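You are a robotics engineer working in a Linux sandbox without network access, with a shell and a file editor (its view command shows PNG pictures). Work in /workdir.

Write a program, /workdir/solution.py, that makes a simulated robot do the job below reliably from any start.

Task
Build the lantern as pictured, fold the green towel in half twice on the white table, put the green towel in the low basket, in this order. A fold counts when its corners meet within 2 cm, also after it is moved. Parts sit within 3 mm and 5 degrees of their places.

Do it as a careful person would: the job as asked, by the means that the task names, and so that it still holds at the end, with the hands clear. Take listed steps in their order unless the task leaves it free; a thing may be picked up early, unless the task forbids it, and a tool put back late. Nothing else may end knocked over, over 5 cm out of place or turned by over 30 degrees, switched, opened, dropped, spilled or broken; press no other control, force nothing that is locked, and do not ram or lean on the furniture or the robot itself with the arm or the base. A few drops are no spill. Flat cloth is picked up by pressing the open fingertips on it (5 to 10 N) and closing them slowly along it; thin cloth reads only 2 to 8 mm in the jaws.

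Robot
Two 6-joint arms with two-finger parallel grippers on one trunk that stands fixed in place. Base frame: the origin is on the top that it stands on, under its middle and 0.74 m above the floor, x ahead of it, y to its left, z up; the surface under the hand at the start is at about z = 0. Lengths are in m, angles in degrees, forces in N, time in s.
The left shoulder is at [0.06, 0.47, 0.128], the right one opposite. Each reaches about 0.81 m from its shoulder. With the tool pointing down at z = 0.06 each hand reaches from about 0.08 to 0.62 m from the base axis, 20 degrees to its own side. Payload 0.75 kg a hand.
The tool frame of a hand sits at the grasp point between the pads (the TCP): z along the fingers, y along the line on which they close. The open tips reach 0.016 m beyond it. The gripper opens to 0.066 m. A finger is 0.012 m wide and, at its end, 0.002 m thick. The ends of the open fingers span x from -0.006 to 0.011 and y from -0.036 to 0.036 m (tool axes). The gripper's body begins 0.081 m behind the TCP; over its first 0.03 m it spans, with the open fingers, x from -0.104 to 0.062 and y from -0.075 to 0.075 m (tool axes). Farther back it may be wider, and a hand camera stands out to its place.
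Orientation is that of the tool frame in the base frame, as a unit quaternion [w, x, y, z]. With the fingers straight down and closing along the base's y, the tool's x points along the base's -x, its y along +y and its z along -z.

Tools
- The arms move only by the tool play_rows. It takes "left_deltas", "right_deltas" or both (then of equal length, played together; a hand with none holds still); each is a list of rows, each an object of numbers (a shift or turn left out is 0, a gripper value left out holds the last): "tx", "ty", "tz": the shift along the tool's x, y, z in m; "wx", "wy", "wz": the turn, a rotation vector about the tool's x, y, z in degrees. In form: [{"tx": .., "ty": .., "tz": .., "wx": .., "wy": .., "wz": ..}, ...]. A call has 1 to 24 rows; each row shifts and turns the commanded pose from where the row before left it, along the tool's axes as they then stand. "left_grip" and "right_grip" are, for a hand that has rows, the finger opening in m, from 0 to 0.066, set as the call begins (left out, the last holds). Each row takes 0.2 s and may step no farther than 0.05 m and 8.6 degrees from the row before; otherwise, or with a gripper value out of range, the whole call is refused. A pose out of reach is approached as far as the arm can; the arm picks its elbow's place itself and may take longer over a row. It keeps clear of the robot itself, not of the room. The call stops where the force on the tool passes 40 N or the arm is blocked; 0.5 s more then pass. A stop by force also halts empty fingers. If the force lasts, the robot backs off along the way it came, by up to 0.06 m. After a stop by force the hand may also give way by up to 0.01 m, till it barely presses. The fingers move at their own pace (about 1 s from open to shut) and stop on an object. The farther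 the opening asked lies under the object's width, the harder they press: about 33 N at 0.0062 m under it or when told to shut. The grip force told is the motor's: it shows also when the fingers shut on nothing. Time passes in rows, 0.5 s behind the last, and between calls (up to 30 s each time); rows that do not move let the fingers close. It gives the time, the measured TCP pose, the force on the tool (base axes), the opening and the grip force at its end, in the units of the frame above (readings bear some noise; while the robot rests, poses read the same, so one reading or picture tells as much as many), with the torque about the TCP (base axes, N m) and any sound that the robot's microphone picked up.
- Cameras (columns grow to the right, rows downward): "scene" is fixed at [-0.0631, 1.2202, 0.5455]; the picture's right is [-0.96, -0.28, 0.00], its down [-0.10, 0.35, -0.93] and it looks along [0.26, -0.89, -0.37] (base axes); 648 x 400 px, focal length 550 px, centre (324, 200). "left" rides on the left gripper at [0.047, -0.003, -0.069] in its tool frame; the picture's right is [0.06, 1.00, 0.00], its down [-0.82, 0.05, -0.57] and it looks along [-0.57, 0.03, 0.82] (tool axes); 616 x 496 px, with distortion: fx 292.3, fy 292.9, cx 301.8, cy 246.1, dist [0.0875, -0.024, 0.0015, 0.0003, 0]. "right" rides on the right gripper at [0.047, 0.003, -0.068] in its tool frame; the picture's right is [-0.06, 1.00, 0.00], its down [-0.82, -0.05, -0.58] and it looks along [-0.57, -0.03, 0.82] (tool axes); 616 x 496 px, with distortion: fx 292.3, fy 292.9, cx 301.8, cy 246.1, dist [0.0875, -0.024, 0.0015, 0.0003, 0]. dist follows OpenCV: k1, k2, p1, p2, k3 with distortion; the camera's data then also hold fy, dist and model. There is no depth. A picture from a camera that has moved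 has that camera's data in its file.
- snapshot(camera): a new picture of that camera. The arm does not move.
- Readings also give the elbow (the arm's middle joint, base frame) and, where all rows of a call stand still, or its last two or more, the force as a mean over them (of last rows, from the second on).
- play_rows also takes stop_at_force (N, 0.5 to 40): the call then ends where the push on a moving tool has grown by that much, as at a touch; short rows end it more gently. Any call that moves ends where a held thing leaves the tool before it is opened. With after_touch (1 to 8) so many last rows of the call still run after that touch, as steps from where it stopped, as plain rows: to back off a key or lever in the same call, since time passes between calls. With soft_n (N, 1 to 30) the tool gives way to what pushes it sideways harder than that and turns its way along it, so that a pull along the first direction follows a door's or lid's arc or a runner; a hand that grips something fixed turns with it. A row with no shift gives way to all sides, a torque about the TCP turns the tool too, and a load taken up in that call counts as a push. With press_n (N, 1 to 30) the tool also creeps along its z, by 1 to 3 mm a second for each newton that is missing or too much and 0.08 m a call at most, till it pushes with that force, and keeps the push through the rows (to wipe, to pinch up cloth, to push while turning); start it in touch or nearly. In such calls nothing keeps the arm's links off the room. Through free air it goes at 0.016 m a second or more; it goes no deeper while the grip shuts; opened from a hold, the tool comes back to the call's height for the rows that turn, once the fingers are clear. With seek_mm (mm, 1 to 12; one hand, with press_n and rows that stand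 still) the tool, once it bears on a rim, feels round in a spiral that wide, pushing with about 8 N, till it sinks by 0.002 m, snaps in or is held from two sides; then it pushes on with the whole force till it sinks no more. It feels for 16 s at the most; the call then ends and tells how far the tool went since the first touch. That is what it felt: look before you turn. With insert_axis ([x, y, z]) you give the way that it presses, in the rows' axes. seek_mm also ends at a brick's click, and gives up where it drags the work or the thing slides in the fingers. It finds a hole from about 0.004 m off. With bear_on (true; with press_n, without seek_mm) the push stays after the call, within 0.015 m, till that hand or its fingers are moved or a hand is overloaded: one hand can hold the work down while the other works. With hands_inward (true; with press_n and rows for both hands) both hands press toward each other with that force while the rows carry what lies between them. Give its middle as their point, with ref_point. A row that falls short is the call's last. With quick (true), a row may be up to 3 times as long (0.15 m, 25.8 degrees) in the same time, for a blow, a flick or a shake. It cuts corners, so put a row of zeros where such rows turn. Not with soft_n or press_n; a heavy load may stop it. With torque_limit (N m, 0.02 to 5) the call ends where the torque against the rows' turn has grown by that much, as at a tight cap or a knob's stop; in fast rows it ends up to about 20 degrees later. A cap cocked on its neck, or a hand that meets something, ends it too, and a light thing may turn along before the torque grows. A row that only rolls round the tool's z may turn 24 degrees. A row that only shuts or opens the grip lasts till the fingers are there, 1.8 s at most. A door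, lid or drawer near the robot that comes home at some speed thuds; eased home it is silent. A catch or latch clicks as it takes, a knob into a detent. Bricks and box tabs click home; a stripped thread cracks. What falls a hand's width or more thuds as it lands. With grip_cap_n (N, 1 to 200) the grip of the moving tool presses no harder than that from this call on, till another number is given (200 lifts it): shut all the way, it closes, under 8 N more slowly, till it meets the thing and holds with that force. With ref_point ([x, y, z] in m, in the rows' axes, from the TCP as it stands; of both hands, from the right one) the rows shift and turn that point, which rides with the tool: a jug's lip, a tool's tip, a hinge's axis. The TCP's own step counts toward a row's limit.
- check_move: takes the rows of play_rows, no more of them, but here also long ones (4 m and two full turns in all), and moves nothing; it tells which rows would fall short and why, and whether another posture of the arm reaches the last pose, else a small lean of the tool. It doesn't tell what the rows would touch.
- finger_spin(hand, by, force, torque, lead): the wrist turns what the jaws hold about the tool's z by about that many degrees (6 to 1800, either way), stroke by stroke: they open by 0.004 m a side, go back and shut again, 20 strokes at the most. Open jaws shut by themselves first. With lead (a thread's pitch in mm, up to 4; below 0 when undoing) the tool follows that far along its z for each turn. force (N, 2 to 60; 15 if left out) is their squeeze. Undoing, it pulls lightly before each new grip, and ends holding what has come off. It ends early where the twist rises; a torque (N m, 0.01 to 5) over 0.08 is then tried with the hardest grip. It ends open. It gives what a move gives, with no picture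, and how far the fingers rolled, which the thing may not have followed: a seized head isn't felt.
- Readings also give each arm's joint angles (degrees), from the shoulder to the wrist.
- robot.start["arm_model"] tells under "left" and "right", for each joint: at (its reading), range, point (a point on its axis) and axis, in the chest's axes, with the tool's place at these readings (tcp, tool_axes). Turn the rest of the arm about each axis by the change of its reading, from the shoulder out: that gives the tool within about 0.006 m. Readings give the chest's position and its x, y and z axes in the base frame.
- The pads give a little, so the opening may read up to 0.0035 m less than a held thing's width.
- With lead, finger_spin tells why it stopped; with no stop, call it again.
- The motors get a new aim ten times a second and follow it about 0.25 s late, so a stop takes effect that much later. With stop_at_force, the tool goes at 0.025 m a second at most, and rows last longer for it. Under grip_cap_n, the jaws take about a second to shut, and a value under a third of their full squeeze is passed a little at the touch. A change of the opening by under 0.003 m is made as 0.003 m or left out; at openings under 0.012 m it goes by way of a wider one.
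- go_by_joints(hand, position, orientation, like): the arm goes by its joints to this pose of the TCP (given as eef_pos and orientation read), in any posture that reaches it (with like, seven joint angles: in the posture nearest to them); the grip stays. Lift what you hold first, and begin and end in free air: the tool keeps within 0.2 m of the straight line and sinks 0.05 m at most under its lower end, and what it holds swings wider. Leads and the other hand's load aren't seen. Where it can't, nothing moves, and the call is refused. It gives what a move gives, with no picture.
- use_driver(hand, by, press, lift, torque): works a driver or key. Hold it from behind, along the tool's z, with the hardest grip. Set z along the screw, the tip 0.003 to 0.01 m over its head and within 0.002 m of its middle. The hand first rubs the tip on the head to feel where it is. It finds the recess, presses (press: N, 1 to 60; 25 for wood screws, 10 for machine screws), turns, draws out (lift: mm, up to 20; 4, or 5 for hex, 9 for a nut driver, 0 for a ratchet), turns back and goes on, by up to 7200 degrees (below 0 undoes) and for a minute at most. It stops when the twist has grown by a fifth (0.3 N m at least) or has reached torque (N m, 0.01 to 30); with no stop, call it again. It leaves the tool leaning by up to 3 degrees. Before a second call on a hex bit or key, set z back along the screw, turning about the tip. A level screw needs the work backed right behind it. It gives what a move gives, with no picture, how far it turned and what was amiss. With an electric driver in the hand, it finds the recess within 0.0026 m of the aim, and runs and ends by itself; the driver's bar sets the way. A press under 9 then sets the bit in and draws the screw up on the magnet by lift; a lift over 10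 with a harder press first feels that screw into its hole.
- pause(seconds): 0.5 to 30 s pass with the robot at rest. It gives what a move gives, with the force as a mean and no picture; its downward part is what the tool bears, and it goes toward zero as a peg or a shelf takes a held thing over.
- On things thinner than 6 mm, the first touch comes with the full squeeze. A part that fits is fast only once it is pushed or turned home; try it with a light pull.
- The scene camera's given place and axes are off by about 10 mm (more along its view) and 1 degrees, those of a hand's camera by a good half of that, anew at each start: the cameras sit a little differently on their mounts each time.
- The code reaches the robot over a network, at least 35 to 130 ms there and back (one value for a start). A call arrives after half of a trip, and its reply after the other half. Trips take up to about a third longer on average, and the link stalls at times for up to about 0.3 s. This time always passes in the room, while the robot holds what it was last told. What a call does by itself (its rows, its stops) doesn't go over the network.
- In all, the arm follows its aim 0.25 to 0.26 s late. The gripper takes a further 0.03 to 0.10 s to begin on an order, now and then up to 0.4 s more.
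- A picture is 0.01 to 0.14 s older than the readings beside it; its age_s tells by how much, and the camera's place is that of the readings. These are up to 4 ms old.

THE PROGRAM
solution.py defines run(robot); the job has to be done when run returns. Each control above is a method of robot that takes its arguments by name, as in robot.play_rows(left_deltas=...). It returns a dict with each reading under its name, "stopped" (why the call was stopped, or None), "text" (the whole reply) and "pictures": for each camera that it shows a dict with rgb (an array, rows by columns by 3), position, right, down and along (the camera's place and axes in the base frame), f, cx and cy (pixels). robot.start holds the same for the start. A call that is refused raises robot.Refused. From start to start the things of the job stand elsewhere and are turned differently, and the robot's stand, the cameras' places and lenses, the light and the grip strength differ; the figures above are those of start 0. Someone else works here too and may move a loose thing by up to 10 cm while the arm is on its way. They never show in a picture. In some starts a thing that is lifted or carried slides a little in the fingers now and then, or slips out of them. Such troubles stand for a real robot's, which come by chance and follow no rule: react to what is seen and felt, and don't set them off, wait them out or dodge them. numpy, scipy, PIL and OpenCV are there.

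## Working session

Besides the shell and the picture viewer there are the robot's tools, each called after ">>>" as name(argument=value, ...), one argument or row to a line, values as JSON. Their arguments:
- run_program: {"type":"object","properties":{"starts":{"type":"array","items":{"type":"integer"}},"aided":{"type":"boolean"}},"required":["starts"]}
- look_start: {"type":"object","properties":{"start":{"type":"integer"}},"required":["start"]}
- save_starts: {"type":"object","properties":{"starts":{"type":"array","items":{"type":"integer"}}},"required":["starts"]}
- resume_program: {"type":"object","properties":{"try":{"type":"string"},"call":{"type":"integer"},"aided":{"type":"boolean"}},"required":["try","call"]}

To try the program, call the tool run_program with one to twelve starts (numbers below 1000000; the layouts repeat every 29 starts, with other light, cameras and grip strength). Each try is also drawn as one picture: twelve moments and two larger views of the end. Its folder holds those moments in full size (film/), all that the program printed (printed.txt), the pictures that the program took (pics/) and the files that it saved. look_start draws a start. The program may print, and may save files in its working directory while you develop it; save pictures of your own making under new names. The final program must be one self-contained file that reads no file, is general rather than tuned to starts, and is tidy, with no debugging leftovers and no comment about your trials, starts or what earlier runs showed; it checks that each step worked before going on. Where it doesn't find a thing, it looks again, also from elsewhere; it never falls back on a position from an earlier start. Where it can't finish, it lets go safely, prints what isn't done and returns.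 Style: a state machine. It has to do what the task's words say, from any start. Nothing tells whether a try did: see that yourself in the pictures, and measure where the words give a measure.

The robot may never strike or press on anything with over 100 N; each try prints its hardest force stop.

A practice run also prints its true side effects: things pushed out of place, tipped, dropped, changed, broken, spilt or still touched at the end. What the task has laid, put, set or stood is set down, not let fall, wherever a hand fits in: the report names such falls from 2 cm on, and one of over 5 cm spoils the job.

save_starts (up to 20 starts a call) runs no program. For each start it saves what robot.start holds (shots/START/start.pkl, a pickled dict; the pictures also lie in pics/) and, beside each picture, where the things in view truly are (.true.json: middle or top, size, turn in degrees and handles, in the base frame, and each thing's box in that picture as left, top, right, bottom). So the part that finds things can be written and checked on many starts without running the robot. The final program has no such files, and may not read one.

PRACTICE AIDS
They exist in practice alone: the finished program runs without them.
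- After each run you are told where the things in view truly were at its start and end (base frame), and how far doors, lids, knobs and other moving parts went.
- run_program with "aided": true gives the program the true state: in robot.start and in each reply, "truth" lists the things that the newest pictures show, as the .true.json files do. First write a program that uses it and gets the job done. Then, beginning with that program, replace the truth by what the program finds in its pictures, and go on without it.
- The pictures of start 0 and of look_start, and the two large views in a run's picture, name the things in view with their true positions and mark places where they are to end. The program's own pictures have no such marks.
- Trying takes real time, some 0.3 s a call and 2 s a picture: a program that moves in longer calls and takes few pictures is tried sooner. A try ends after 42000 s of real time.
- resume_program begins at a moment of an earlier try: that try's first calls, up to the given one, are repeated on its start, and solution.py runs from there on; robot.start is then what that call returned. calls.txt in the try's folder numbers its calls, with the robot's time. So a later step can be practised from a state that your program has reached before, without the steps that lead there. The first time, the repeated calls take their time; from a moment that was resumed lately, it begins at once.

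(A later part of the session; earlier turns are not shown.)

```bash
cd /workdir && cat src/60_cloth.py src/90_job.py dev/note.py dev/hooks.py
```

```text
# ---------------------------------------------------------------- finding the towel and the basket

LAYER = 0.005                              # what each layer of the towel adds to its height


def level(layers):
    """Height of the uppermost of so many layers."""
    return layers * LAYER - 0.002


def cloth_from_above(view, chart, z):
    """On a chart: how much each place looks like the towel, its brightness, and where the view shows it."""
    light, valid = view.from_above(chart, z)
    light = light * view.white / view.white[1] / view.arm.tint + 0.002
    green = np.log(light[..., 1] / light[..., 0]) + 0.5 * np.log(light[..., 1] / light[..., 2])
    return np.float32(np.clip((green - 0.15) / 0.25, 0, 1)), np.float32(np.log(light[..., 1] + 0.01)), np.float32(valid)


def slid(image, cells):
    """The image as it is so many cells farther on."""
    return cv2.warpAffine(image, np.float32([[1, 0, -cells[1]], [0, 1, -cells[0]]]), image.shape[::-1])


def line_mean(image, along, start, end):
    """The mean of an image along a line from each of its cells."""
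    half = int(max(abs(start), abs(end))) + 1
    kernel = np.zeros((2 * half + 1, 2 * half + 1), np.float32)
    np.add.at(kernel, tuple(np.int32(np.round(half + np.outer(along[:2], np.linspace(start, end, 200))))), 1 / 200)
    return cv2.filter2D(image, -1, kernel, borderType=cv2.BORDER_CONSTANT)


class Corner:
    """A corner of the cloth, with the heading from its tip into the cloth."""

    def __init__(self, tip, inward, score=0.0):
        self.tip, self.inward, self.score = np.array(tip, float), inward, score

    def inset(self, depth):
        return self.tip + direction(self.inward) * depth


def find_corner(view, guess, slack, uppermost=True, side_length=0.06):
    """The corner near a guess: that of the uppermost layer, whose edges cast thin shadows, or that of the outline."""
    step = MM if slack < 0.05 else 2 * MM
    chart = Chart(guess.tip - slack - side_length - 0.02, guess.tip + slack + side_length + 0.02, step)
    green, bright, valid = cloth_from_above(view, chart, guess.tip[2])
    scores, headings = [], []
    for side in (1, -1):
        angles, rays = guess.inward + side * 45 + np.arange(-24, 25, 3), []
        for angle in angles:
            along, out = direction(angle), direction(angle + side * 90) * MM / step
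            greens, brights = (line_mean(image, along, -0.004 / step, 0.004 / step) for image in (green, bright))
            inside, outside = slid(greens, -2.5 * out), slid(greens, 2.5 * out)
            edge = inside - outside
            if uppermost:
                shadow = slid(brights, 2 * out)
                depth = np.minimum(slid(brights, -2 * out), slid(brights, 11 * out) + 0.02) - shadow
                edge = 0.6 * edge + inside * outside * depth / (np.abs(depth) + 0.08)
            shown = np.float32(slid(valid, -6 * out) + slid(valid, 11 * out) > 1.99)
            total, count = (line_mean(np.float32(image), along, 0.003 / step, side_length / step) for image in (edge * shown, shown))
            rays.append(total / (count + 0.15) * 1.15 - 0.003 * abs(angle - angles.mean()))
        scores.append(np.max(rays, axis=0))
        headings.append(angles[np.argmax(rays, axis=0)])
    away = np.linalg.norm(chart.points(guess.tip[2]) - guess.tip, axis=2) / slack
    merit = np.where((away < 1) & (valid > 0), scores[0] + scores[1] + 0.5 * np.minimum(*scores) - 0.15 * away, -1)
    cell = np.unravel_index(merit.argmax(), merit.shape)
    score = min(scores[0][cell], scores[1][cell])
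    note("corner", chart.place(cell) / MM, headings[0][cell], headings[1][cell], "%.2f %.2f" % (scores[0][cell], scores[1][cell]))
    if merit[cell] < 0 or score < 0.38:
        return None
    return Corner(at_height(chart.place(cell), guess.tip[2]), (headings[0][cell] + headings[1][cell]) / 2, score)


class Spread:
    """The towel's outline in some views, and the four-sided figure that it fills or would fill if it lay open."""

    def __init__(self, views, z):
        self.chart = chart = Chart((0.0, -0.62), (0.72, 0.62), 0.002)
        seen, green = np.zeros((2, *chart.shape))
        for view in views:
            cloth, _, valid = cloth_from_above(view, chart, z)
            weight = valid * (view.camera.p[2] / np.sum((chart.points() - view.camera.p) ** 2, axis=2)) ** 2
            seen, green = seen + weight, green + weight * cloth
        mask = cv2.morphologyEx(np.uint8(green > 0.5 * seen), cv2.MORPH_OPEN, disc(2))
        count, labels, stats, _ = cv2.connectedComponentsWithStats(mask)
        areas = np.r_[0, stats[1:, cv2.CC_STAT_AREA]] * chart.step ** 2
        self.mask, self.area, self.z = np.uint8(labels == areas.argmax()), areas.max(), z
        cells = max(cv2.findContours(self.mask, cv2.RETR_EXTERNAL, cv2.CHAIN_APPROX_NONE)[0], key=len)[:, 0, ::-1]
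        self.rim = chart.place(cells)
        self.unseen = self.rim[cv2.erode(np.uint8(seen > 0), disc(3))[tuple(cells.T)] == 0]

    def measure(self):
        """Finds the corners, the middle, the heading of the sides that run away from the robot, and the size."""
        self.corners = self.four_sides(self.z)
        for corner in self.corners:
            outermost = self.rim[(self.rim @ direction(corner.inward)[:2]).argmin()]
            if self.flap(corner) is None and length(outermost - corner.tip[:2]) < 0.035:
                corner.tip = at_height(outermost, self.z) - direction(corner.inward) * 0.003
        a, b, c, d = (at_height(corner.tip, 0) for corner in self.corners)
        self.middle, self.turn = (a + b + c + d) / 4, heading(b + c - a - d + np.cross(c + d - a - b, UP))
        self.depth, self.width = length(b + c - a - d) / 2, length(c + d - a - b) / 2
        return self

    def leading_spot(self, way, margin):
        """The place on the towel that lies foremost when it slides this way, a margin inside its rim."""
        inside = cv2.distanceTransform(self.mask, cv2.DIST_L2, 5) * self.chart.step
        spots = self.middle + unit(way) * np.arange(0, 0.3, 0.005)[:, None]
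        return spots[np.flatnonzero(np.r_[True, self.chart.lookup(inside, spots)[1:] >= margin]).max()]

    def four_sides(self, z):
        """The corners in turn: near right, far right, far left, near left."""
        tangents = np.roll(self.rim, -6, 0) - np.roll(self.rim, 6, 0)
        facing = np.degrees(np.arctan2(tangents[:, 1], tangents[:, 0])) - 90
        turn = max(range(-44, 46), key=lambda t: np.exp(-(((facing - t + 45) % 90 - 45) / 8) ** 2).sum() * (1 - abs(t) / 200))
        sides = []
        for nominal in turn + np.array([180, 270, 0, 90]):
            lines = []
            for angle in nominal + np.arange(-18, 19):
                normal = direction(angle)[:2]
                offsets = self.rim[np.abs(wrapped(facing - angle)) < 25] @ normal
                support = (np.abs(offsets - offsets[:, None]) < 0.003).sum(1)
                lines += [(support.max(), angle, offsets[support == support.max()].mean())] if len(offsets) else []
            if not lines:
                raise Trouble("the towel's outline has no four sides")
            sides.append(max(lines)[1:])
        return [Corner(at_height(np.linalg.solve([direction(a)[:2], direction(b)[:2]], [s, t]), z), a + wrapped(b - a) / 2 + 180)
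                for (a, s), (b, t) in zip(sides, sides[1:] + sides[:1])]

    def flap(self, corner):
        """Where a corner should lie that has been turned over onto the towel; None if it lies out flat."""
        nearest = self.rim[np.linalg.norm(self.rim - corner.tip[:2], axis=1).argmin()]
        if length(nearest - corner.tip[:2]) < 0.025:
            return None
        crease = self.rim[np.linalg.norm(self.rim - nearest, axis=1) < 0.7 * length(nearest - corner.tip[:2])]
        normal = at_height(np.linalg.svd(crease - crease.mean(0), full_matrices=False)[2][1], 0)
        depth = (at_height(crease.mean(0), 0) - corner.tip) @ normal
        tip = corner.tip + normal * 2 * depth
        return Corner(at_height(tip, level(2)), 2 * heading(normal) + 180 - corner.inward)


class Basket:
    """The low wire basket: the middle of its floor and the heading of its long sides."""

    LENGTH, WIDTH, HEIGHT = 0.368, 0.188, 0.068    # of its rim
    FLOOR = 0.005

    def __init__(self, middle, turn):
        self.frame, self.middle, self.turn = Pose(middle, about_z(turn)), middle, turn

    def clearance(self, points):
        beyond = np.abs(self.frame.inward(points)) - [self.LENGTH / 2, self.WIDTH / 2, self.HEIGHT]
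        return np.where(beyond.max(1) > 0, np.linalg.norm(np.maximum(beyond, 0), axis=1), beyond.max(1)).min()


def find_basket(views, near, sides_needed, turns=np.arange(-90, 90, 1.5)):
    """The basket near a place, by the dark wire of its rim; None unless so many of its sides show."""
    chart = Chart(near - 0.42, near + 0.42, 0.003)
    wire, seen = np.zeros((2, *chart.shape), np.float32)
    for view in views:
        light, valid = view.from_above(chart, Basket.HEIGHT)
        bright = np.log(light[..., 1] + 0.02)
        valid = cv2.erode(np.uint8(valid & ~(cv2.morphologyEx(np.uint8(is_green(light)), cv2.MORPH_OPEN, disc(3)) > 0)), disc(2))
        wire += valid * np.clip(cv2.morphologyEx(bright, cv2.MORPH_BLACKHAT, disc(3)), 0, 1.2) * np.clip(1.5 - 5 * light[..., 1], 0, 1)
        seen += valid
    shown = np.float32(seen > 0)
    wire = blurred(wire / np.maximum(seen, 1), 0.6)
    best = (0.0, None, None)
    for turn in turns:
        sides = []
        for angle, long, apart in ((turn, Basket.LENGTH, Basket.WIDTH), (turn + 90, Basket.WIDTH, Basket.LENGTH)):
            half, out = (long / 2 - 0.015) / chart.step, direction(angle + 90) / chart.step
            total, count = (line_mean(image, direction(angle), -half, half) for image in (wire, shown))
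            line = total / (count + 0.1)
            sides += [slid(line, out * way * apart / 2) - 0.5 * slid(line, out * way * (apart / 2 + 0.009)) for way in (1, -1)]
        merit = np.mean(sides, axis=0) + np.sort(sides, axis=0)[-sides_needed]
        if merit.max() > best[0]:
            cell = np.unravel_index(merit.argmax(), merit.shape)
            best = (merit.max(), Basket(at_height(chart.place(cell), 0), turn), sorted(side[cell] for side in sides))
    note("basket", best[1] and best[1].middle / MM, best[1] and best[1].turn, np.array(best[2] or [0]) * 100)
    return best[1] if best[1] and best[2][-sides_needed] > 0.3 else None


# ---------------------------------------------------------------- the job

class Job:
    """The state machine. Each state does one step and names the next; trouble leads to its fallback state."""

    FALLBACK = {"survey": "survey", "place_foot": "put_back", "pick_part": "put_back", "stand_part_up": "put_back",
                "fit_part": "put_back", "check_part": "put_back", "put_back": "put_back", "find_basket": "find_basket"}
    PATIENCE = 10                          # setbacks allowed for one part or one fold
    TOLERANCE = {1: 0.021, 2: 0.045} # how far apart the corners of each fold may seem to lie

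    def __init__(self, robot):
        self.rig = Rig(robot)
        self.lantern, self.towel = Lantern(self.rig), None
        self.state, self.setbacks, self.attempts = "survey", 0, 0
        self.parts = list(PARTS)           # still to be put in place
        self.carried = False               # whether the part in turn has been over the lantern
        self.good_folds, self.in_basket = 0, False

    def step(self):
        try:
            self.state = getattr(self, self.state)()
        except (Trouble, self.rig.robot.Refused) as trouble:
            print(f"{self.state}: {trouble}")
            note("TROUBLE", trouble)
            self.setbacks += 4 if self.state == "survey" else 1
            if self.state == "finish":
                self.state = None
            else:
                self.state = self.FALLBACK.get(self.state, "let_go") if self.setbacks <= self.PATIENCE else "finish"

    def park(self, arm, bearing, reach=0.24):
        arm.travel(Pose(at_height(arm.shoulder + direction(bearing) * reach, 0.24), hand_axes(bearing)), 0.2, OPEN)

    def survey(self):
        self.park(self.rig.right, 40)
        self.lantern.survey()
        self.park(self.rig.left, 0)
        self.lantern.calibrate_other_arm(self.rig.right)
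        self.park(self.rig.right, 40)
        return "place_foot"

    def next_part(self):
        self.parts.pop(0)
        self.setbacks, self.carried = 0, False
        return "pick_part" if self.parts else "find_basket"

    def place_foot(self):
        site = self.lantern.site()
        if length((site - self.lantern.places[FOOT])[:2]) > 0.01:
            self.lantern.pick(FOOT)
            self.lantern.set_down(FOOT, site)
            if not self.lantern.find_foot(self.rig.left.look(), 0.006):
                raise Trouble("the foot does not stand where it was set down")
        return self.next_part()

    def pick_part(self):
        self.lantern.pick(self.parts[0])
        return "stand_part_up" if is_lying(Pose(R=self.lantern.tilt)) else "fit_part"

    def stand_part_up(self):
        self.lantern.set_down(self.parts[0], self.lantern.stood_at)
        return "pick_part"

    def fit_part(self):
        self.carried = True
        self.lantern.fit(self.parts[0])
        return "check_part"

    def check_part(self):
        self.carried = False
        if not self.lantern.is_seated(self.parts[0]):
            raise Trouble(f"the {self.parts[0].name} does not sit in its place")
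        self.lantern.accept(self.parts[0])
        return self.next_part()

    def put_back(self):
        fallen = self.lantern.part_lost or self.carried and not self.lantern.is_holding()
        self.lantern.put_back(self.parts[0])
        self.carried, self.lantern.part_lost = fallen, False
        if self.lantern.foot_lost:
            self.lantern.look_for(FOOT)
        if self.parts[0] is FOOT:
            return "place_foot"
        return "check_part" if fallen else "pick_part"

    def find_basket(self):
        self.towel = self.towel or Towel(self.rig, self.lantern.places[FOOT])
        self.towel.find_basket()
        return "look_at_towel"

    def look_at_towel(self):
        towel = self.towel
        towel.look_over()
        self.good_folds = min(self.good_folds, towel.folds)
        if towel.folds > self.good_folds:
            return "check_fold"
        if towel.folds == 0 and towel.flaps():
            return "open_flap"
        return "slide_towel" if towel.out_of_place() else ("fold_once", "fold_twice", "pick_up_towel")[towel.folds]

    def attempt(self, action):
        """Does something to the towel, unless that has been tried too often."""
        self.attempts += 1
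        if self.attempts > self.PATIENCE:
            self.setbacks = self.PATIENCE
            raise Trouble("the towel does not do as it should")
        action()

    def open_flap(self):
        self.attempt(self.towel.open_flap)
        return "look_at_towel"

    def slide_towel(self):
        self.attempt(self.towel.slide)
        return "look_at_towel"

    def fold_once(self):
        self.attempt(self.towel.fold_once)
        return "look_at_towel"

    def fold_twice(self):
        self.attempt(self.towel.fold_twice)
        return "look_at_towel"

    def check_fold(self):
        if self.towel.misfit() > self.TOLERANCE[self.towel.folds]:
            print("check_fold: the corners do not meet")
            return "open_fold"
        self.good_folds, self.setbacks, self.attempts = self.towel.folds, 0, 0
        return "slide_towel" if self.towel.out_of_place() else ("fold_twice", "pick_up_towel")[self.good_folds - 1]

    def open_fold(self):
        self.attempt(self.towel.open_fold)
        return "look_at_towel"

    def pick_up_towel(self):
        self.attempt(self.towel.pick_up)
        return "lay_in_basket"

    def lay_in_basket(self):
        self.towel.lay_in()
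        return "check_basket"

    def check_basket(self):
        self.in_basket = self.towel.lies_in_basket()
        if not self.in_basket:
            print("check_basket: the towel does not lie within the basket")
        return "finish"

    def let_go(self):
        self.towel.hands.let_go()
        return "find_basket" if self.good_folds == 2 else "look_at_towel"

    def finish(self):
        """Frees both hands, takes them out of the way and tells what is left undone."""
        undone = [f"the lantern's {shape.name} is not in its place" for shape in self.parts]
        undone += ["the towel is not folded twice"] * (self.good_folds < 2) + ["the towel is not in the basket"] * (not self.in_basket)
        print("Not done: " + "; ".join(undone) if undone else "Done.")
        if self.towel:
            self.towel.hands.let_go()
        elif self.lantern.held is not None:
            self.lantern.put_back(self.parts[0])
        self.park(self.rig.left, -20)
        self.park(self.rig.right, 20)


def run(robot):
    job = Job(robot)
    while job.state:
        job.step()

import time, pickle, os
np.set_printoptions(precision=1,suppress=True,linewidth=200)
START=int(os.getcwd().split('start')[-1]) if 'start' in os.getcwd() else -1
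LOG=[]
def note(*a):
    print(*['[%.2f %.2f]'%(x.match,x.extent) if isinstance(x,Sighting) else '%.1f'%x if isinstance(x,float) else x for x in a],file=open('notes.txt','a'))
_look=Arm.look
def look(self):
    r=self.rig.robot.snapshot(camera=self.side); p=r['pictures'][self.side]
    LOG.append(dict(side=self.side,pic=p,joints=self.joints,opening=self.opening,errors=self.errors.copy(),mount=(self.mount.p,self.mount.R),truth=r.get('truth')))
    pickle.dump(LOG[-1],open('v%03d.pkl'%(len(LOG)-1),'wb')); note('#',len(LOG)-1)
    return View(p,self)
Arm.look=look

import io
class Counted:
    def __init__(s,r,n): s.r=r; s.n=n; s.start=r.start; s.Refused=r.Refused
    def __getattr__(s,k):
        f=getattr(s.r,k)
        def g(**kw):
            s.n+=1; out=f(**kw)
            if out.get('stopped'): note('STOPPED',s.n,out['stopped'])
            return out
        return g
class Pick(pickle.Pickler):
    def persistent_id(s,o):
        if isinstance(o,Counted): return ('robot',)
        if isinstance(o,Shape): return ('shape',o.name)
        if isinstance(o,View): return ('none',)
        if isinstance(o,type) and globals().get(o.__name__) is o: return ('class',o.__name__)
class Unpick(pickle.Unpickler):
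    def persistent_load(s,p):
        return {'robot':lambda:s.robot,'shape':lambda:globals()[p[1].upper()],'none':lambda:None,'class':lambda:globals()[p[1]]}[p[0]]()
LAST=[]; BAIL=2; MEND=False; RESUME=None; UNTIL=None; PATCH=lambda job:None
def tr(job,tag):
    if not job.rig.robot.start.get('truth'): return
    r=job.rig.robot.r.snapshot(camera='scene'); job.rig.robot.n+=1
    t=[x for x in r.get('truth') or [] if x['name']=='green towel']
    if not t: return
    t=t[0]; c=np.array(t['own_corners']); LAST[:]=[c]; f=lambda c:' '.join('%d,%d,%d'%tuple(np.round(p*1e3)) for p in c)
    note('TRUTH',f(c),'| rel',' '.join('%d,%d'%tuple(np.round((p-c[2])[:2]*1e3)) for p in c[[0,1,3]]),'| out',f(np.array(t['corners'])),'top %d open %.2f'%(t['top_z']*1e3,t['lies_open']))
def tints(job,run):
    import glob
    fs=sorted(glob.glob('/workdir/runs/%s*/v0*.pkl'%run))[:30]; ds=[pickle.load(open(f,'rb')) for f in fs]
    for a in (job.rig.left,job.rig.right):
        vs=[View(d['pic'],a) for d in [d for d in ds if d['side']==a.side][:10]]; a.tint=np.median([v.white/v.white[1] for v in vs],axis=0)
def run(robot):
    if RESUME:
        import glob
        u=Unpick(open(glob.glob('/workdir/runs/%s*/ck%03d.pkl'%RESUME)[0],'rb')); u.robot=robot=Counted(robot,RESUME[1]); job=u.load()
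    else:
        robot=Counted(robot,0); job=Job(robot)
    job.attempts=getattr(job,'attempts',0); job.good_folds=getattr(job,'good_folds',job.towel.folds if job.towel else 0); job.in_basket=False; PATCH(job); t0=time.time()
    while job.state and job.state!=UNTIL:
        Pick(open('ck%03d.pkl'%robot.n,'wb')).dump(job); note('==',job.state,'call',robot.n,'real',int(time.time()-t0))
        st=job.state; job.step()
        if job.towel and (job.setbacks>=BAIL or job.state=='open_fold' and not MEND) or job.setbacks>=BAIL+3: break
        if st in ('open_flap','slide_towel','fold_once','fold_twice','pick_up_towel','lay_in_basket','let_go','open_fold') : tr(job,st)
    Pick(open('ck%03d.pkl'%robot.n,'wb')).dump(job); note('== end',job.state,'call',robot.n,'real',int(time.time()-t0))
def resume_from(table):
    global RESUME
    RESUME=table[START]
R76={130:('076_start130',351),131:('076_start131',298),132:('076_start132',313),133:('076_start133',326),134:('076_start134',380),136:('076_start136',431),137:('076_start137',323)}
Lantern.tilt=np.eye(3); Lantern.part_lost=False; Lantern.stood_at=None
```

```bash
cd /workdir && sed -n 1,290p src/70_towel.py
```

```text
# ---------------------------------------------------------------- handling the towel

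LOOKOUTS = [(0.35, 0.1, 0.0), (0.35, -0.2, 0.0), (0.35, -0.45, 0.0), (0.35, 0.35, 0.0)]
INSET = 0.018                              # how far from its tip the fingers take a corner
CORNER_OPENING = 0.058
# How far the hands aim beyond their goals and beside them. The inner layers of the second fold come out longer
# than the outer ones; the first fold is laid aside by half of that, so that both pairs of corners share it.
FIRST_AIM, SECOND_AIM = {"left": (0.02, 0.0125), "right": (0.029, 0.0175)}, {"left": (0.022, -0.004)}
# The way of the lower fingertip in under the folded towel: the share of the depth, and how far beside the hold.
SLICE, SLICE_LEAN = [(-0.33, 0.105), (0.22, 0.055), (0.61, 0.022), (0.83, -0.008), (1.0, 0.006)], 42
# The way of the fingertips as they lay it in the basket: along it, share of the way across, height, lean, rows.
# The hand leans as the towel lands just as it did when it took it, so that the upper half keeps its length.
LAY = [(0.04, 0.25, 0.315, 30, 6), (0.115, 0.25, 0.222, 42, 7), (0.08, 0.3, 0.183, 42, 4), (0.008, 0.5, 0.107, 42, 6),
       (-0.05, 0.6, 0.055, 30, 5), (-0.085, 0.6, 0.038, 30, 4)]
EMPTY = 0.001                              # fingers that shut farther than this hold no cloth
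HOLDING = {1: 0.002, 2: 0.004, 4: 0.0085}  # and farther than this, not all of so many layers


def within_reach(arm, tips, R):
    """The hand with its fingertips at a point, leaning away from the shoulder as far as that takes."""
    for lean in range(0, 61):
        pose = tips_at(tips, turned(direction(arm.bearing(tips) - 90) * lean) @ R)
        joints = arm.joints_for(pose)
        if joints is not None and joints[2] > 36:
            return pose
    raise Trouble(f"the {arm.side} hand cannot reach {tips.round(3)}")


def at_ease(arm, *poses):
    """Whether the arm reaches these poses with some way left in every joint."""
    joints = [arm.joints_for(pose, margin=4) for pose in poses]
    return all(q is not None and q[2] > 36 for q in joints)


def track(arm, stops):
    """Rows that take the fingertips through these (point, axes, number of rows)."""
    last, path = Pose(arm.target.outward(TIPS), arm.target.R), []
    for point, R, count in stops:
        goal = Pose(point, within_reach(arm, point, R).R)
        between = [last.toward(goal, (i + 1) / count) for i in range(count)]
        path += [arm.needs(within_reach(arm, pose.p, pose.R)) for pose in between]
        last = goal
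    return path


def rise_angle(layers, opening):
    """The lean at which one fingertip stands on the table and the other on so many layers."""
    return np.degrees(np.arcsin(min(0.5, (0.0035, 0.0055)[layers - 1] / max(opening, MM))))


def edge_at(rim, across):
    """How far inward the towel begins at a place beside a corner."""
    inward = rim[(np.abs(rim[:, 1] - across) < 0.008) & (np.abs(rim[:, 0]) < 0.02), 0]
    return inward.mean() - 0.001 if len(inward) else 0.0


class Pinch:
    """A hand's hold on an edge of the towel: the outer finger comes from beside it, the inner one from above."""

    def __init__(self, arm, inward, facing, aside=0.0, depth=0.04, opening=0.055):
        self.arm, self.inward, self.opening = arm, inward, opening
        self.along, self.across = direction(inward), direction(inward + 90)
        self.facing = facing               # where the camera looks, from the inward heading
        self.aside = aside                 # how far the hold is from the corner, along `across`
        self.depth = depth                 # and how far from the edge
        self.nod = 0.0

    def axes(self, lean, nod=0.0):
        """The hand with its fingertips leaning inward, and by `nod` the way that the camera looks."""
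        return turned(-self.across * lean) @ hand_axes(self.inward + self.facing, nod)

    def pose(self, tips, lean):
        return tips_at(tips, self.axes(lean, self.nod))

    def gape(self, opening, lean):
        """From between the fingertips to the tip of the inner finger."""
        jaws = self.axes(lean, self.nod)[:, 1]
        return jaws * np.sign(jaws @ self.along) * opening / 2


class Hands:
    """What the two hands can do with cloth: look at it, slide it, take it, carry it and let it go."""

    def __init__(self, rig, lantern):
        self.rig, self.left, self.right = rig, rig.left, rig.right
        self.lantern, self.basket = lantern, None
        self.paths, self.summit = {}, 0    # the carry under way, and the row from which it goes on rather than back

    def other(self, arm):
        return self.right if arm is self.left else self.left

    def nearer_arm(self, point):
        return self.left if point[1] > 0 else self.right

    def room(self, arm, pose, opening=OPEN):
        """How far the hand in this pose stays from the other hand, the lantern, the trunk, the basket and the table's back."""
        points, others = pose.outward(hand_hull(opening)), self.other(arm).target.outward(hand_hull(0.0))
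        posts = np.array([(*self.lantern[:2], FOOT.radius, SEAT[CROWN] + CROWN.height), (0, 0, 0.05, 0.5)])
        return min(np.linalg.norm(points[:, None] - others, axis=2).min() - 0.025, clearance(points, posts),
                   self.basket.clearance(points) - 0.004, (0.545 + 0.3 * points[:, 2] - points[:, 0]).min())

    def reach(self, arm, pose, opening=OPEN):
        """Goes to a pose over the lantern and the basket, or just over the towel if it is near."""
        arm.travel(pose, 0.07 if length((arm.target.p - pose.p)[:2]) < 0.08 else 0.15, opening)

    def park(self, arm):
        bearing = -35 if arm is self.left else 35
        pose = Pose(at_height(arm.shoulder + direction(bearing) * 0.2, 0.22), hand_axes(bearing))
        if length(arm.target.p - pose.p) > 0.02:
            arm.travel(pose, 0.15, OPEN)

    def camera_over(self, arm, spot, yaw, height, lean=0):
        """The hand with its camera at this height and the spot in the part of the picture that the fingers leave free."""
        for lean in range(lean, 50, 2):
            R = hand_axes(yaw, lean)
            eye = at_height(spot, height) - direction(yaw) * height * np.tan(np.radians(lean + 14))
            pose = Pose(eye - R @ arm.mount.p, R)
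            if arm.reaches(pose) and arm.needs(pose)[2] > 34:
                return pose
        raise Trouble(f"the {arm.side} hand cannot look at {spot.round(3)}")

    def look_at(self, spot):
        arm = self.nearer_arm(spot)
        self.park(self.other(arm))
        arm.travel(self.camera_over(arm, spot, arm.bearing(spot), 0.32), 0.15, OPEN)
        return arm.look()

    def inspect(self, arm, corner, slack=0.035):
        """Looks closely at a corner of the towel; gives that of the uppermost layer and that of the outline."""
        ways = []
        for aside in (0, -20, 20, -40, 40, -60, 60):
            for lean in (14, 6):
                try:
                    pose = self.camera_over(arm, corner.tip, corner.inward + aside, 0.165, lean)
                except Trouble:
                    continue
                ways += [pose] if self.room(arm, pose) > 0.015 else []
        self.reach(arm, ways[0] if ways else self.camera_over(arm, corner.tip, arm.bearing(corner.tip), 0.2))
        view = arm.look()
        lowest = Corner(at_height(corner.tip, level(1)), corner.inward)
        return find_corner(view, corner, slack), find_corner(view, lowest, slack, uppermost=False)

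    def settle(self, arm, point, R, opening=None):
        """Brings the fingertips to rest at a point in free air, from above."""
        for attempt in range(5):
            arm.play(arm.ease_down(tips_at(point, R), 0.005), opening)
            if length(arm.tips - point) < 0.0012:
                break

    def touch(self, arm, point, R, opening=None):
        """Lowers the fingertips till they bear on something near this point; gives their height."""
        self.settle(arm, point + UP * 0.013, R, opening)
        for height in point[2] + np.arange(0.003, -0.016, -0.0015):
            arm.move(tips_at(at_height(point, height), R), step=0.003, free=False)
            if arm.tips[2] > height + 0.002:
                return arm.tips[2]
        raise Trouble("the fingers find nothing to rest on")

    def slide(self, grip, goal, turn, layers):
        """Slides and turns the towel by pressing the open fingertips on it."""
        def poses(yaw, lean, z):
            return [tips_at(at_height(grip + (goal - grip) * share, z), hand_axes(yaw + turn * share, lean)) for share in np.linspace(0, 1, 7)]

        ways = [(lean + abs(wrapped(yaw + turn / 2 - arm.bearing(grip))) / 10, arm, yaw, lean)
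                for arm in (self.left, self.right) for yaw in heading(goal - grip) + np.array([0, 180]) for lean in range(0, 46, 3)
                if at_ease(arm, *poses(yaw, lean, 0.0), *poses(yaw, lean, 0.06))]
        if not ways:
            raise Trouble("the towel is out of reach")
        _, arm, yaw, lean = min(ways, key=lambda way: way[0])
        self.park(self.other(arm))
        self.reach(arm, poses(yaw, lean, 0.06)[0])
        height = self.touch(arm, at_height(grip, layers * LAYER), hand_axes(yaw, lean)) - 0.0035
        arm.move(*poses(yaw, lean, height), step=0.008, free=False)
        note("slid", arm.side, lean, grip / MM, (goal - grip) / MM, turn, (arm.tips - goal) / MM, arm.force)
        arm.move(arm.target.shifted(UP * 0.05), step=0.01)

    def way_to(self, arm, corner):
        """The hand's axes for a corner: the fingers close across it, and lean only along it."""
        ways = []
        for half_turn in (0, 180):
            for skew in range(-15, 16, 5):
                for lean in range(-21, 46, 3):
                    poses = [tips_at(corner.inset(INSET) + UP * z, hand_axes(corner.inward + half_turn + skew, lean)) for z in (0, 0.05)]
                    if at_ease(arm, *poses):
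                        room = min(0.02, *(self.room(arm, pose, CORNER_OPENING) for pose in poses))
                        awkward = abs(lean) * (2 if lean < 0 else 1) + 1.5 * abs(skew) + half_turn / 10 + abs(arm.needs(poses[0])[5]) / 10
                        ways += [(awkward - 2 * room / MM, poses[0].R, room, half_turn, skew, lean)] if room > 0 else []
        if not ways:
            raise Trouble("a corner of the towel is out of reach")
        note("way", arm.side, *min(ways, key=lambda way: way[0])[2:])
        return min(ways, key=lambda way: way[0])[1]

    def take(self, arm, corner, below=0):
        """Takes a corner from above: one that lies within the towel, or one with so many layers right under it."""
        for attempt in range(2):
            R = self.way_to(arm, corner)
            self.reach(arm, tips_at(corner.inset(INSET) + UP * 0.05, R))
            guess, corner = corner, find_corner(arm.look(), corner, 0.04)
            if corner is None:
                raise Trouble("a corner of the towel is not where it was")
            if length(corner.tip - guess.tip) < 0.025 and abs(wrapped(corner.inward - guess.inward)) < 15:
                break
        place, beside = corner.inset(INSET), at_height(corner.inset(-0.025), 0)
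        under = self.touch(arm, beside if below else at_height(place, LAYER), R, CORNER_OPENING) + below * LAYER
        self.settle(arm, at_height(place, under + 0.02), R)
        lowest = min(under + 0.0015, level(below + 2))                 # the fingers shut just clear of the cloth below
        for height in np.arange(under + 0.0045, lowest, -0.0014):
            path = arm.line(tips_at(at_height(place, height + 0.0005), R), step=0.002)
            arm.play([None] * 3 * (arm.opening < 0.02) + path, CORNER_OPENING, free=False)
            if arm.tips[2] > height + 0.0005:
                arm.move(arm.target.shifted(UP * (height - arm.tips[2])), step=0.0015, free=False)
            if arm.tips[2] < lowest:
                self.settle(arm, at_height(place, height), R)
            at = arm.tips - at_height(place, under)
            arm.hold_still(5, grip=0)
            note("take", arm.side, "touch", under / MM, "shut", at / MM, "lean", 180 - Pose(R=R).tilt(), "w", arm.opening / MM)
            if arm.opening > EMPTY:
                return corner
        raise Trouble("the fingers have missed the towel")

    def sight_edge(self, pinch, corner, layers, stations):
        """Looks closely at the edge beside a corner, with a nod that suits these (inward, across, lean) of the fingertips.
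        Gives a frame at the corner, with x inward, and the towel's rim in it."""
        arm, height = pinch.arm, level((layers + 1) // 2)
        frame = Pose(at_height(corner.tip, 0), about_z(pinch.inward))

        def poses(nod):
            lookout = frame.outward(np.array([0.01, np.clip(pinch.aside, -0.02, 0.02), 0])) - pinch.axes(0, max(nod, 0))[:, 2] * 0.08
            places = [(lookout, 4 * layers)] + [(frame.outward(np.array([x, y, 0])), tilt) for x, y, tilt in stations]
            return [tips_at(place, pinch.axes(tilt, nod)) for place, tilt in places]

        for attempt in range(2):
            nods = [nod for nod in range(-30, 31, 3) if at_ease(arm, *poses(nod))]
            if not nods:
                raise Trouble("an edge of the towel is out of reach")
            pinch.nod = min(nods, key=abs)
            self.reach(arm, poses(pinch.nod)[0])
            view = arm.look()
            guess, corner = corner, find_corner(view, Corner(at_height(corner.tip, height), corner.inward), 0.035, uppermost=False)
            if corner is None:
                raise Trouble("a corner of the towel is not where it was")
            frame = Pose(at_height(corner.tip, 0), frame.R)
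            if length((corner.tip - guess.tip)[:2]) < 0.025:
                break
        return frame, frame.inward(np.pad(Spread([view], height).rim, ((0, 0), (0, 1))))

    def straddle(self, pinch, corner, layers):
        """Sets the open fingers astride the edge beside a corner and presses them down."""
        arm, lean = pinch.arm, rise_angle(layers, pinch.opening)
        scooping = [(pinch.depth, pinch.aside, rise_angle(layers, 0))] if layers > 1 else []
        frame, rim = self.sight_edge(pinch, corner, layers, [(0.01, pinch.aside, lean)] + scooping)
        edge, R = frame.outward(np.array([edge_at(rim, pinch.aside), pinch.aside, 0])), pinch.axes(lean, pinch.nod)
        middle = edge + pinch.along * (pinch.depth - pinch.opening / 2)
        touch = self.touch(arm, middle + UP * layers * 0.002, R, pinch.opening)
        give = 0.007 * length((middle - arm.shoulder)[:2])             # the arm is the softer the farther it reaches
        arm.move(tips_at(at_height(middle, touch - give), R), step=0.002, free=False)
        pinch.depth, pinch.aside = (arm.tips - edge) @ pinch.along + pinch.opening / 2, frame.inward(arm.tips)[1]
        note("pinch", arm.side, "nod", pinch.nod, "off", frame.inward(edge)[0] / MM, "touch", touch / MM, "a", pinch.depth / MM, "side", pinch.aside / MM, arm.force)

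    def narrow(self, arm, opening, pose, step):
        """Sets the grip on the way to a pose; loose cloth between the fingers comes and goes, so that is no slip."""
        for attempt in range(3):
            try:
                return arm.play(arm.line(pose, step=step) + [None] * (1 if opening else 3), opening, free=False)
            except Slip:
                continue

    def scoop(self, pinch):
        """Shuts the fingers on two layers in stages. The inner one pins them, the outer one scoops along the table."""
        pin = pinch.arm.target.outward(TIPS) + pinch.gape(pinch.opening, rise_angle(2, pinch.opening))
        for opening, lift in ((0.037, 0), (0.026, 0), (0.014, 0), (0, 0.002)):
            lean = rise_angle(2, opening)
            self.narrow(pinch.arm, opening, pinch.pose(pin + UP * lift - pinch.gape(opening or 0.006, lean), lean), 0.007)

    def slice_under(self, pinch, corner):
        """Draws the outer fingertip along the edge and in under all four layers; then the inner one comes down on them."""
        arm, way = pinch.arm, [(share * pinch.depth, pinch.aside - beside) for share, beside in SLICE]
        frame, rim = self.sight_edge(pinch, corner, 4, [(x + 0.02, y, SLICE_LEAN) for x, y in way])
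        places = [frame.outward(np.array([x + edge_at(rim, y), y, 0])) for x, y in way]

        def outer_tip_at(place, opening=pinch.opening):
            return pinch.pose(place + pinch.gape(opening, SLICE_LEAN), SLICE_LEAN)

        start = outer_tip_at(places[0])
        if self.basket.clearance(start.outward(hand_hull(pinch.opening))) < 0.005:
            raise Trouble("the basket is in the hand's way")
        arm.play(arm.line(start.shifted(UP * 0.025)), pinch.opening)
        table = UP * (self.touch(arm, start.outward(TIPS), start.R) - start.outward(TIPS)[2] - 0.001)
```

```bash
cd /workdir && sed -n 290,540p src/70_towel.py
```

```text
        table = UP * (self.touch(arm, start.outward(TIPS), start.R) - start.outward(TIPS)[2] - 0.001)
        note("pinch", arm.side, "depth", pinch.depth / MM, "edge", np.array([edge_at(rim, y) for x, y in way]) / MM, "nod", pinch.nod, "touch", table[2] / MM + 1)
        arm.move(*(outer_tip_at(place + table) for place in places), step=0.005, free=False)
        for opening in (0.035, 0.02, 0):
            self.narrow(arm, opening, outer_tip_at(places[-1] + table, opening or 0.012), 0.005)

    def carry(self, stops, summit, free=False):
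        """Moves the hands together through their stops; after so many of these there is no way back."""
        self.paths = {arm: [arm.aim] + track(arm, stops[arm]) for arm in stops}
        self.summit = sum(stop[2] for stop in next(iter(stops.values()))[:summit])
        note("room", *[min(self.room(a, a.true_pose(q), 0.005) for q in p[len(p) // 2:]) / MM for a, p in self.paths.items()])
        self.rig.play({arm: path[1:] for arm, path in self.paths.items()}, {}, free=free)
        note("carried", *[(arm.tips - stops[arm][-1][0]) / MM for arm in stops], *[arm.opening / MM for arm in stops])
        self.paths = {}

    def release(self, *arms, opening=0.04, away=UP * 0.05):
        self.rig.play({arm: [None] * 4 for arm in arms}, {arm: opening for arm in arms}, free=False)
        self.rig.play({arm: track(arm, [(arm.target.outward(TIPS) + away, arm.target.R, 5)]) for arm in arms}, {})

    def let_go(self):
        """Ends a carry that was cut short, at its nearer end, and opens the hands there."""
        paths, self.paths = self.paths, {}
        if any(EMPTY < arm.opening < 0.03 for arm in paths):
            row = int(np.mean([np.abs(np.array(path) - arm.joints).sum(1).argmin() for arm, path in paths.items()]))
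            self.rig.play({arm: path[row:] if row > self.summit else path[row:0:-1] for arm, path in paths.items()}, {}, free=False)
        for arm in (self.left, self.right):
            if EMPTY < arm.opening < 0.03 and arm.tips[2] > 0.1:
                arm.play(track(arm, [(at_height(arm.tips, 0.09), arm.target.R, 12)]), free=False)
            if arm.opening < 0.03 or arm.tips[2] < 0.03:
                self.release(arm, opening=max(0.04, arm.opening), away=-arm.target.R[:, 2] * 0.06)


class Towel:
    """The towel's part of the job. The first fold goes from far to near, the second from left to right."""

    def __init__(self, rig, lantern):
        self.hands, self.left, self.right = Hands(rig, lantern), rig.left, rig.right
        self.rig = rig
        self.spread = None                 # the towel as last seen
        self.size = None                   # of the open towel
        self.folds = 0
        self.goals = {}                    # the corners on which each hand has laid its own
        self.tops = {}                     # and its own, as they were seen to lie there
        self.overhang = 0.0                # how far other layers stand out beyond the lowest
        self.pinch = None                  # the hold by which the folded towel is carried

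    def find_basket(self):
        hands, views = self.hands, []
        for spot in sorted(np.array(LOOKOUTS), key=lambda spot: spot[1]):
            views.append(hands.look_at(spot))
            basket = find_basket(views, spot, 3)
            if basket:
                views += [hands.look_at(basket.middle + direction(basket.turn) * end) for end in (-0.12, 0.06)]
                basket = find_basket(views, basket.middle, 4, basket.turn + np.arange(-9, 9.1, 1))
            if basket:
                hands.basket = basket
                return
        raise Trouble("the basket is not in sight")

    def look_over(self):
        """Looks till the towel's whole outline has been seen, and tells from its size how often it is folded."""
        views, spots = [], ([self.spread.middle] if self.spread else []) + list(np.array(LOOKOUTS))
        while spots and len(views) < 10:
            views.append(self.hands.look_at(spots.pop(0)))
            spread = Spread(views, level(min(self.folds + 1, 2)))
            if spread.area > 0.01 and len(spread.unseen) < 8:
                self.spread = spread.measure()
                self.size = self.size or spread.depth * spread.width
                self.folds = int(np.clip(round(np.log2(self.size / (spread.depth * spread.width))), 0, 2))
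                note("spread", self.folds, spread.area * 1e4, spread.middle[:2] / MM, spread.turn, *[c.tip[:2] / MM for c in spread.corners])
                return spread
            if spread.area > 0.01:
                crowd = (np.linalg.norm(spread.unseen[:, None] - spread.unseen, axis=2) < 0.1).sum(1)
                spots.insert(0, at_height(spread.unseen[crowd.argmax()], 0))
        raise Trouble("the towel is not wholly in sight")

    def flaps(self):
        """The corners that lie turned over on the open towel, each with the place where it belongs."""
        flaps = [(self.spread.flap(corner), corner.tip) for corner in self.spread.corners]
        return [(flap, place) for flap, place in flaps if flap]

    def turn_back(self, corners, below=0):
        """Each hand takes a corner and lays it out flat at its place."""
        stops = {}
        for arm, (corner, place) in corners.items():
            start = self.hands.take(arm, corner, below).tip
            way, half, R = unit(at_height(place - start, 0)), length(place - start) / 2, arm.target.R
            stops[arm] = [(at_height(start + way * (half - 0.015), max(half - 0.025, 0.035)), R, 6 + 3 * below),
                          (at_height(place - way * min(0.065, 0.8 * half), 0.035), turned(np.cross(UP, way) * 15) @ R, 7 + 3 * below)]
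        self.hands.carry(stops, 1)
        self.hands.release(*stops)

    def open_flap(self):
        corner, place = self.flaps()[-1]
        arm = self.hands.nearer_arm(0.7 * corner.tip + 0.3 * place)
        self.hands.park(self.hands.other(arm))
        self.turn_back({arm: (corner, place)})

    def open_fold(self):
        spread = self.spread
        back = direction(spread.turn) * 2 * spread.depth if self.folds == 1 else direction(spread.turn + 90) * 2 * spread.width
        self.turn_back({arm: (top, top.tip + back + unit(back) * 0.04) for arm, top in self.tops.items()}, self.folds)

    def place(self):
        """Where the towel's middle should lie for the next step: in reach, and clear of the basket and the lantern."""
        basket, half = self.hands.basket, self.spread.width / 2
        rim = basket.frame.outward(np.array([[-1, 1, 0], [1, 1, 0]]) * [basket.LENGTH / 2, basket.WIDTH / 2, 0])[:, 1].max()
        right_end = max(min(-0.16, self.hands.lantern[1] - 0.11 - 2 * half), rim + 0.155)
        return np.array([(0.325, 0.275, 0.275)[self.folds], right_end + half, 0.0])

    def out_of_place(self):
        off = (self.place() - self.spread.middle)[:2]
        return off[1] > 0.015 + 0.003 * self.folds or (np.abs(off) > ((0.015, 0.015), (0.045, 0.025), (0.07, 0.05))[self.folds]).any() or abs(self.spread.turn) > (8, 12, 25)[self.folds]

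    def slide(self):
        place, middle, turn = self.place(), self.spread.middle, -self.spread.turn
        way = place - middle
        if length(way) < 0.03 and abs(turn) > 5:                   # it is turned by drawing one end aside
            way = direction(self.spread.turn + 90) * np.sign(way[1])
        grip = middle if self.folds == 2 else self.spread.leading_spot(way, 0.038)
        self.hands.slide(grip, place + about_z(turn) @ (grip - middle), turn, 2 ** self.folds)
        self.spread.middle = place

    def fold(self, pinches, goals, span, aim, lean):
        """Lifts the pinched edge upright, sights the goals of its corners again and lays it down on them."""
        hands, layers = self.hands, 2 ** self.folds
        arms, rows = [pinch.arm for pinch in pinches], int(span / 0.035)
        note("shut", *[arm.opening / MM for arm in arms]); tr(self, '')
        if any(arm.opening < HOLDING[layers] for arm in arms):
            raise Trouble("the fingers have missed the towel")
        self.goals = dict(zip(arms, goals))

        def stop(pinch, height, lean, rows, back=0.0, nod=0.0):
            """The fingertips with so much of the cloth hanging from them, the rest lying where it belongs."""
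            height = min(height, span / 2 - pinch.depth)
            place = (at_height(self.goals[pinch.arm].tip, height + 0.002 + 0.006 * layers) + pinch.across * (pinch.aside + aim[pinch.arm.side][1])
                     + pinch.along * (aim[pinch.arm.side][0] - pinch.depth - height - back))
            return place, pinch.axes(lean, nod), rows

        hands.carry({pinch.arm: [(at_height(pinch.arm.tips, 0.025) + pinch.along * 0.015, pinch.arm.target.R, 3),
                                 stop(pinch, span, 12, rows, 0.01, -12 * self.folds)] for pinch in pinches}, 2, free=True)
        for pinch in pinches:
            expected = self.goals[pinch.arm]
            goal = self.goals[pinch.arm] = find_corner(pinch.arm.look(), expected, 0.04, uppermost=False) or expected
            note("goal", pinch.arm.side, (goal.tip - expected.tip)[:2] / MM)
        hands.carry({pinch.arm: [stop(pinch, span, 10, 2), stop(pinch, 0.05, -0.6 * lean, rows),
                                 stop(pinch, 0.015 + 0.005 * layers, -lean, 5)] for pinch in pinches}, 0)
        hands.release(*arms, opening=0.03, away=pinches[0].along * 0.04 + UP * 0.035)

    def fold_once(self):
        near_right, far_right, far_left, near_left = self.spread.corners
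        inward, arms = self.spread.turn + 180, (self.right, self.left)
        pinches = [Pinch(self.right, inward, -90, -0.018, opening=0.045), Pinch(self.left, inward, 90, 0.018, opening=0.045)]
        for pinch, corner in zip(pinches, (far_right, far_left)):
            self.hands.straddle(pinch, corner, 1)
        self.rig.play({arm: [None] * 5 for arm in arms}, dict.fromkeys(arms, 0), free=False)
        for pinch in pinches:              # any other hold than on a plain pleat leaves less of the edge beyond the jaws
            pinch.depth -= np.interp(pinch.arm.opening, (0.003, 0.004, 0.008), (0.005, 0.0, 0.004))
        goals = [Corner(goal.tip - direction(inward) * 0.015, goal.inward) for goal in (near_right, near_left)]
        self.fold(pinches, goals, self.spread.depth, FIRST_AIM, 35)

    def fold_twice(self):
        near_right, _, _, near_left = self.spread.corners
        pinch = Pinch(self.left, self.spread.turn - 90, 90, 0.05, 0.043, 0.049)
        self.hands.park(self.right)
        self.hands.straddle(pinch, near_left, 2)
        self.hands.scoop(pinch)
        self.fold([pinch], [near_right], self.spread.width, SECOND_AIM, 10)

    def misfit(self):
        """How far the uppermost corners lie from those below; one that doesn't show is taken to lie where it was sighted."""
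        near_right, _, _, near_left = self.spread.corners
        corners = {self.right: near_right, self.left: near_left} if self.folds == 1 else {self.left: near_right}
        self.hands.park(self.right)
        gaps, self.tops = [], {}
        for arm, corner in corners.items():
            top, outline = self.hands.inspect(arm, Corner(at_height(corner.tip, level(2 * self.folds)), corner.inward))
            if top is None or outline is None:
                raise Trouble("a corner of the fold is not to be seen")
            self.tops[arm] = top
            gaps += [length((top.tip - lower.tip)[:2]) for lower in (outline, self.goals.get(arm, outline))]
            self.overhang = (self.goals.get(arm, outline).tip - outline.tip) @ direction(self.spread.turn + 90)
            note("misfit", arm.side, (top.tip - outline.tip)[:2] / MM, (top.tip - self.goals.get(arm, outline).tip)[:2] / MM)
        self.goals = {}
        return max(gaps)

    def pick_up(self):
        """Takes all four layers by their open end, beside the corners, and lifts them till they hang free."""
        hands, arm, corner = self.hands, self.right, self.spread.corners[0]
        hands.park(self.left)
        self.pinch = pinch = Pinch(arm, self.spread.turn + 90, -90, -0.032, np.clip(0.02 + self.overhang, 0.036, 0.048))
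        hands.slice_under(pinch, corner)
        note("shut", arm.opening / MM); tr(self, '')
        if arm.opening < HOLDING[4]:
            raise Trouble("the fingers have not caught all layers")
        start = arm.tips

        def lift(*stops, free=True):
            hands.carry({arm: [(at_height(start, z) + pinch.along * inward, pinch.axes(lean, pinch.nod), rows)
                               for inward, z, lean, rows in stops]}, len(stops), free)

        lift((0.025, 0.075, 30, 5), (0.055, 0.13, 12, 5))
        strip = corner.tip + pinch.along * 0.043 - pinch.across * 0.05
        green, _, valid = cloth_from_above(arm.look(), Chart(strip - (0.03, 0.012, 0), strip + (0.03, 0.012, 0), 0.002), level(1))
        note("left behind", (green * valid).sum() / valid.sum() * 100, valid.mean() * 100)
        if (green * valid).sum() > 0.5 * valid.sum():
            lift((0.025, 0.075, 30, 5), (0.0, start[2] + 0.003, SLICE_LEAN, 5), free=False)
            self.overhang = max(self.overhang, 0.016) + 0.008
            raise Trouble("the lowest layer has stayed on the table")
        lift((0.075, 0.22, 12, 4), (0.075, 0.33, 12, 4))

    def lay_in(self):
        """Sights the basket again, lets the towel's lower end down at its far end and draws the rest toward the near end."""
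        hands, arm = self.hands, self.right
        centred = self.spread.depth / 2 + self.pinch.aside

        def over_basket(x, y, z, lean, rows):
            point, axes = hands.basket.frame.outward(np.array([x, y, z])), Pinch(arm, hands.basket.turn, -90).axes
            lean = next((less for less in range(lean, 0, -3) if at_ease(arm, tips_at(point, axes(less)))), 12)
            return point, axes(lean), rows

        views = []
        for x, y, rows in ((0.0, 0.13, 16), (0.08, 0.06, 4), (-0.08, 0.06, 5)):
            hands.carry({arm: [over_basket(x, y, 0.33, 12, rows)]}, 0, free=True)
            views.append(arm.look())
            seen = find_basket(views, hands.basket.middle, 4, hands.basket.turn + np.arange(-30, 31, 1.5))
            if seen:
                hands.basket = seen if length(seen.middle - hands.basket.middle) > 0.015 else hands.basket
                break
        stops = [over_basket(x, centred * share, z, lean, rows) for x, share, z, lean, rows in LAY]
        note("lean", *[180 - Pose(R=R).tilt() for _, R, _ in stops])
        hands.carry({arm: stops}, 0); tr(self, '')
        hands.release(arm, away=-arm.target.R[:, 2] * 0.07)

    def lies_in_basket(self):
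        basket = self.hands.basket
        spread = Spread([self.hands.look_at(basket.middle + direction(basket.turn) * end) for end in (-0.1, 0.04)], 0.025)
        beyond = np.abs(basket.frame.inward(np.pad(spread.rim, ((0, 0), (0, 1))))[:, :2]) - [basket.LENGTH / 2, basket.WIDTH / 2]
        note("inside", spread.area * 1e4, beyond.max(0) / MM)
        return spread.area > 0.02 and beyond.max() < 0.008
```

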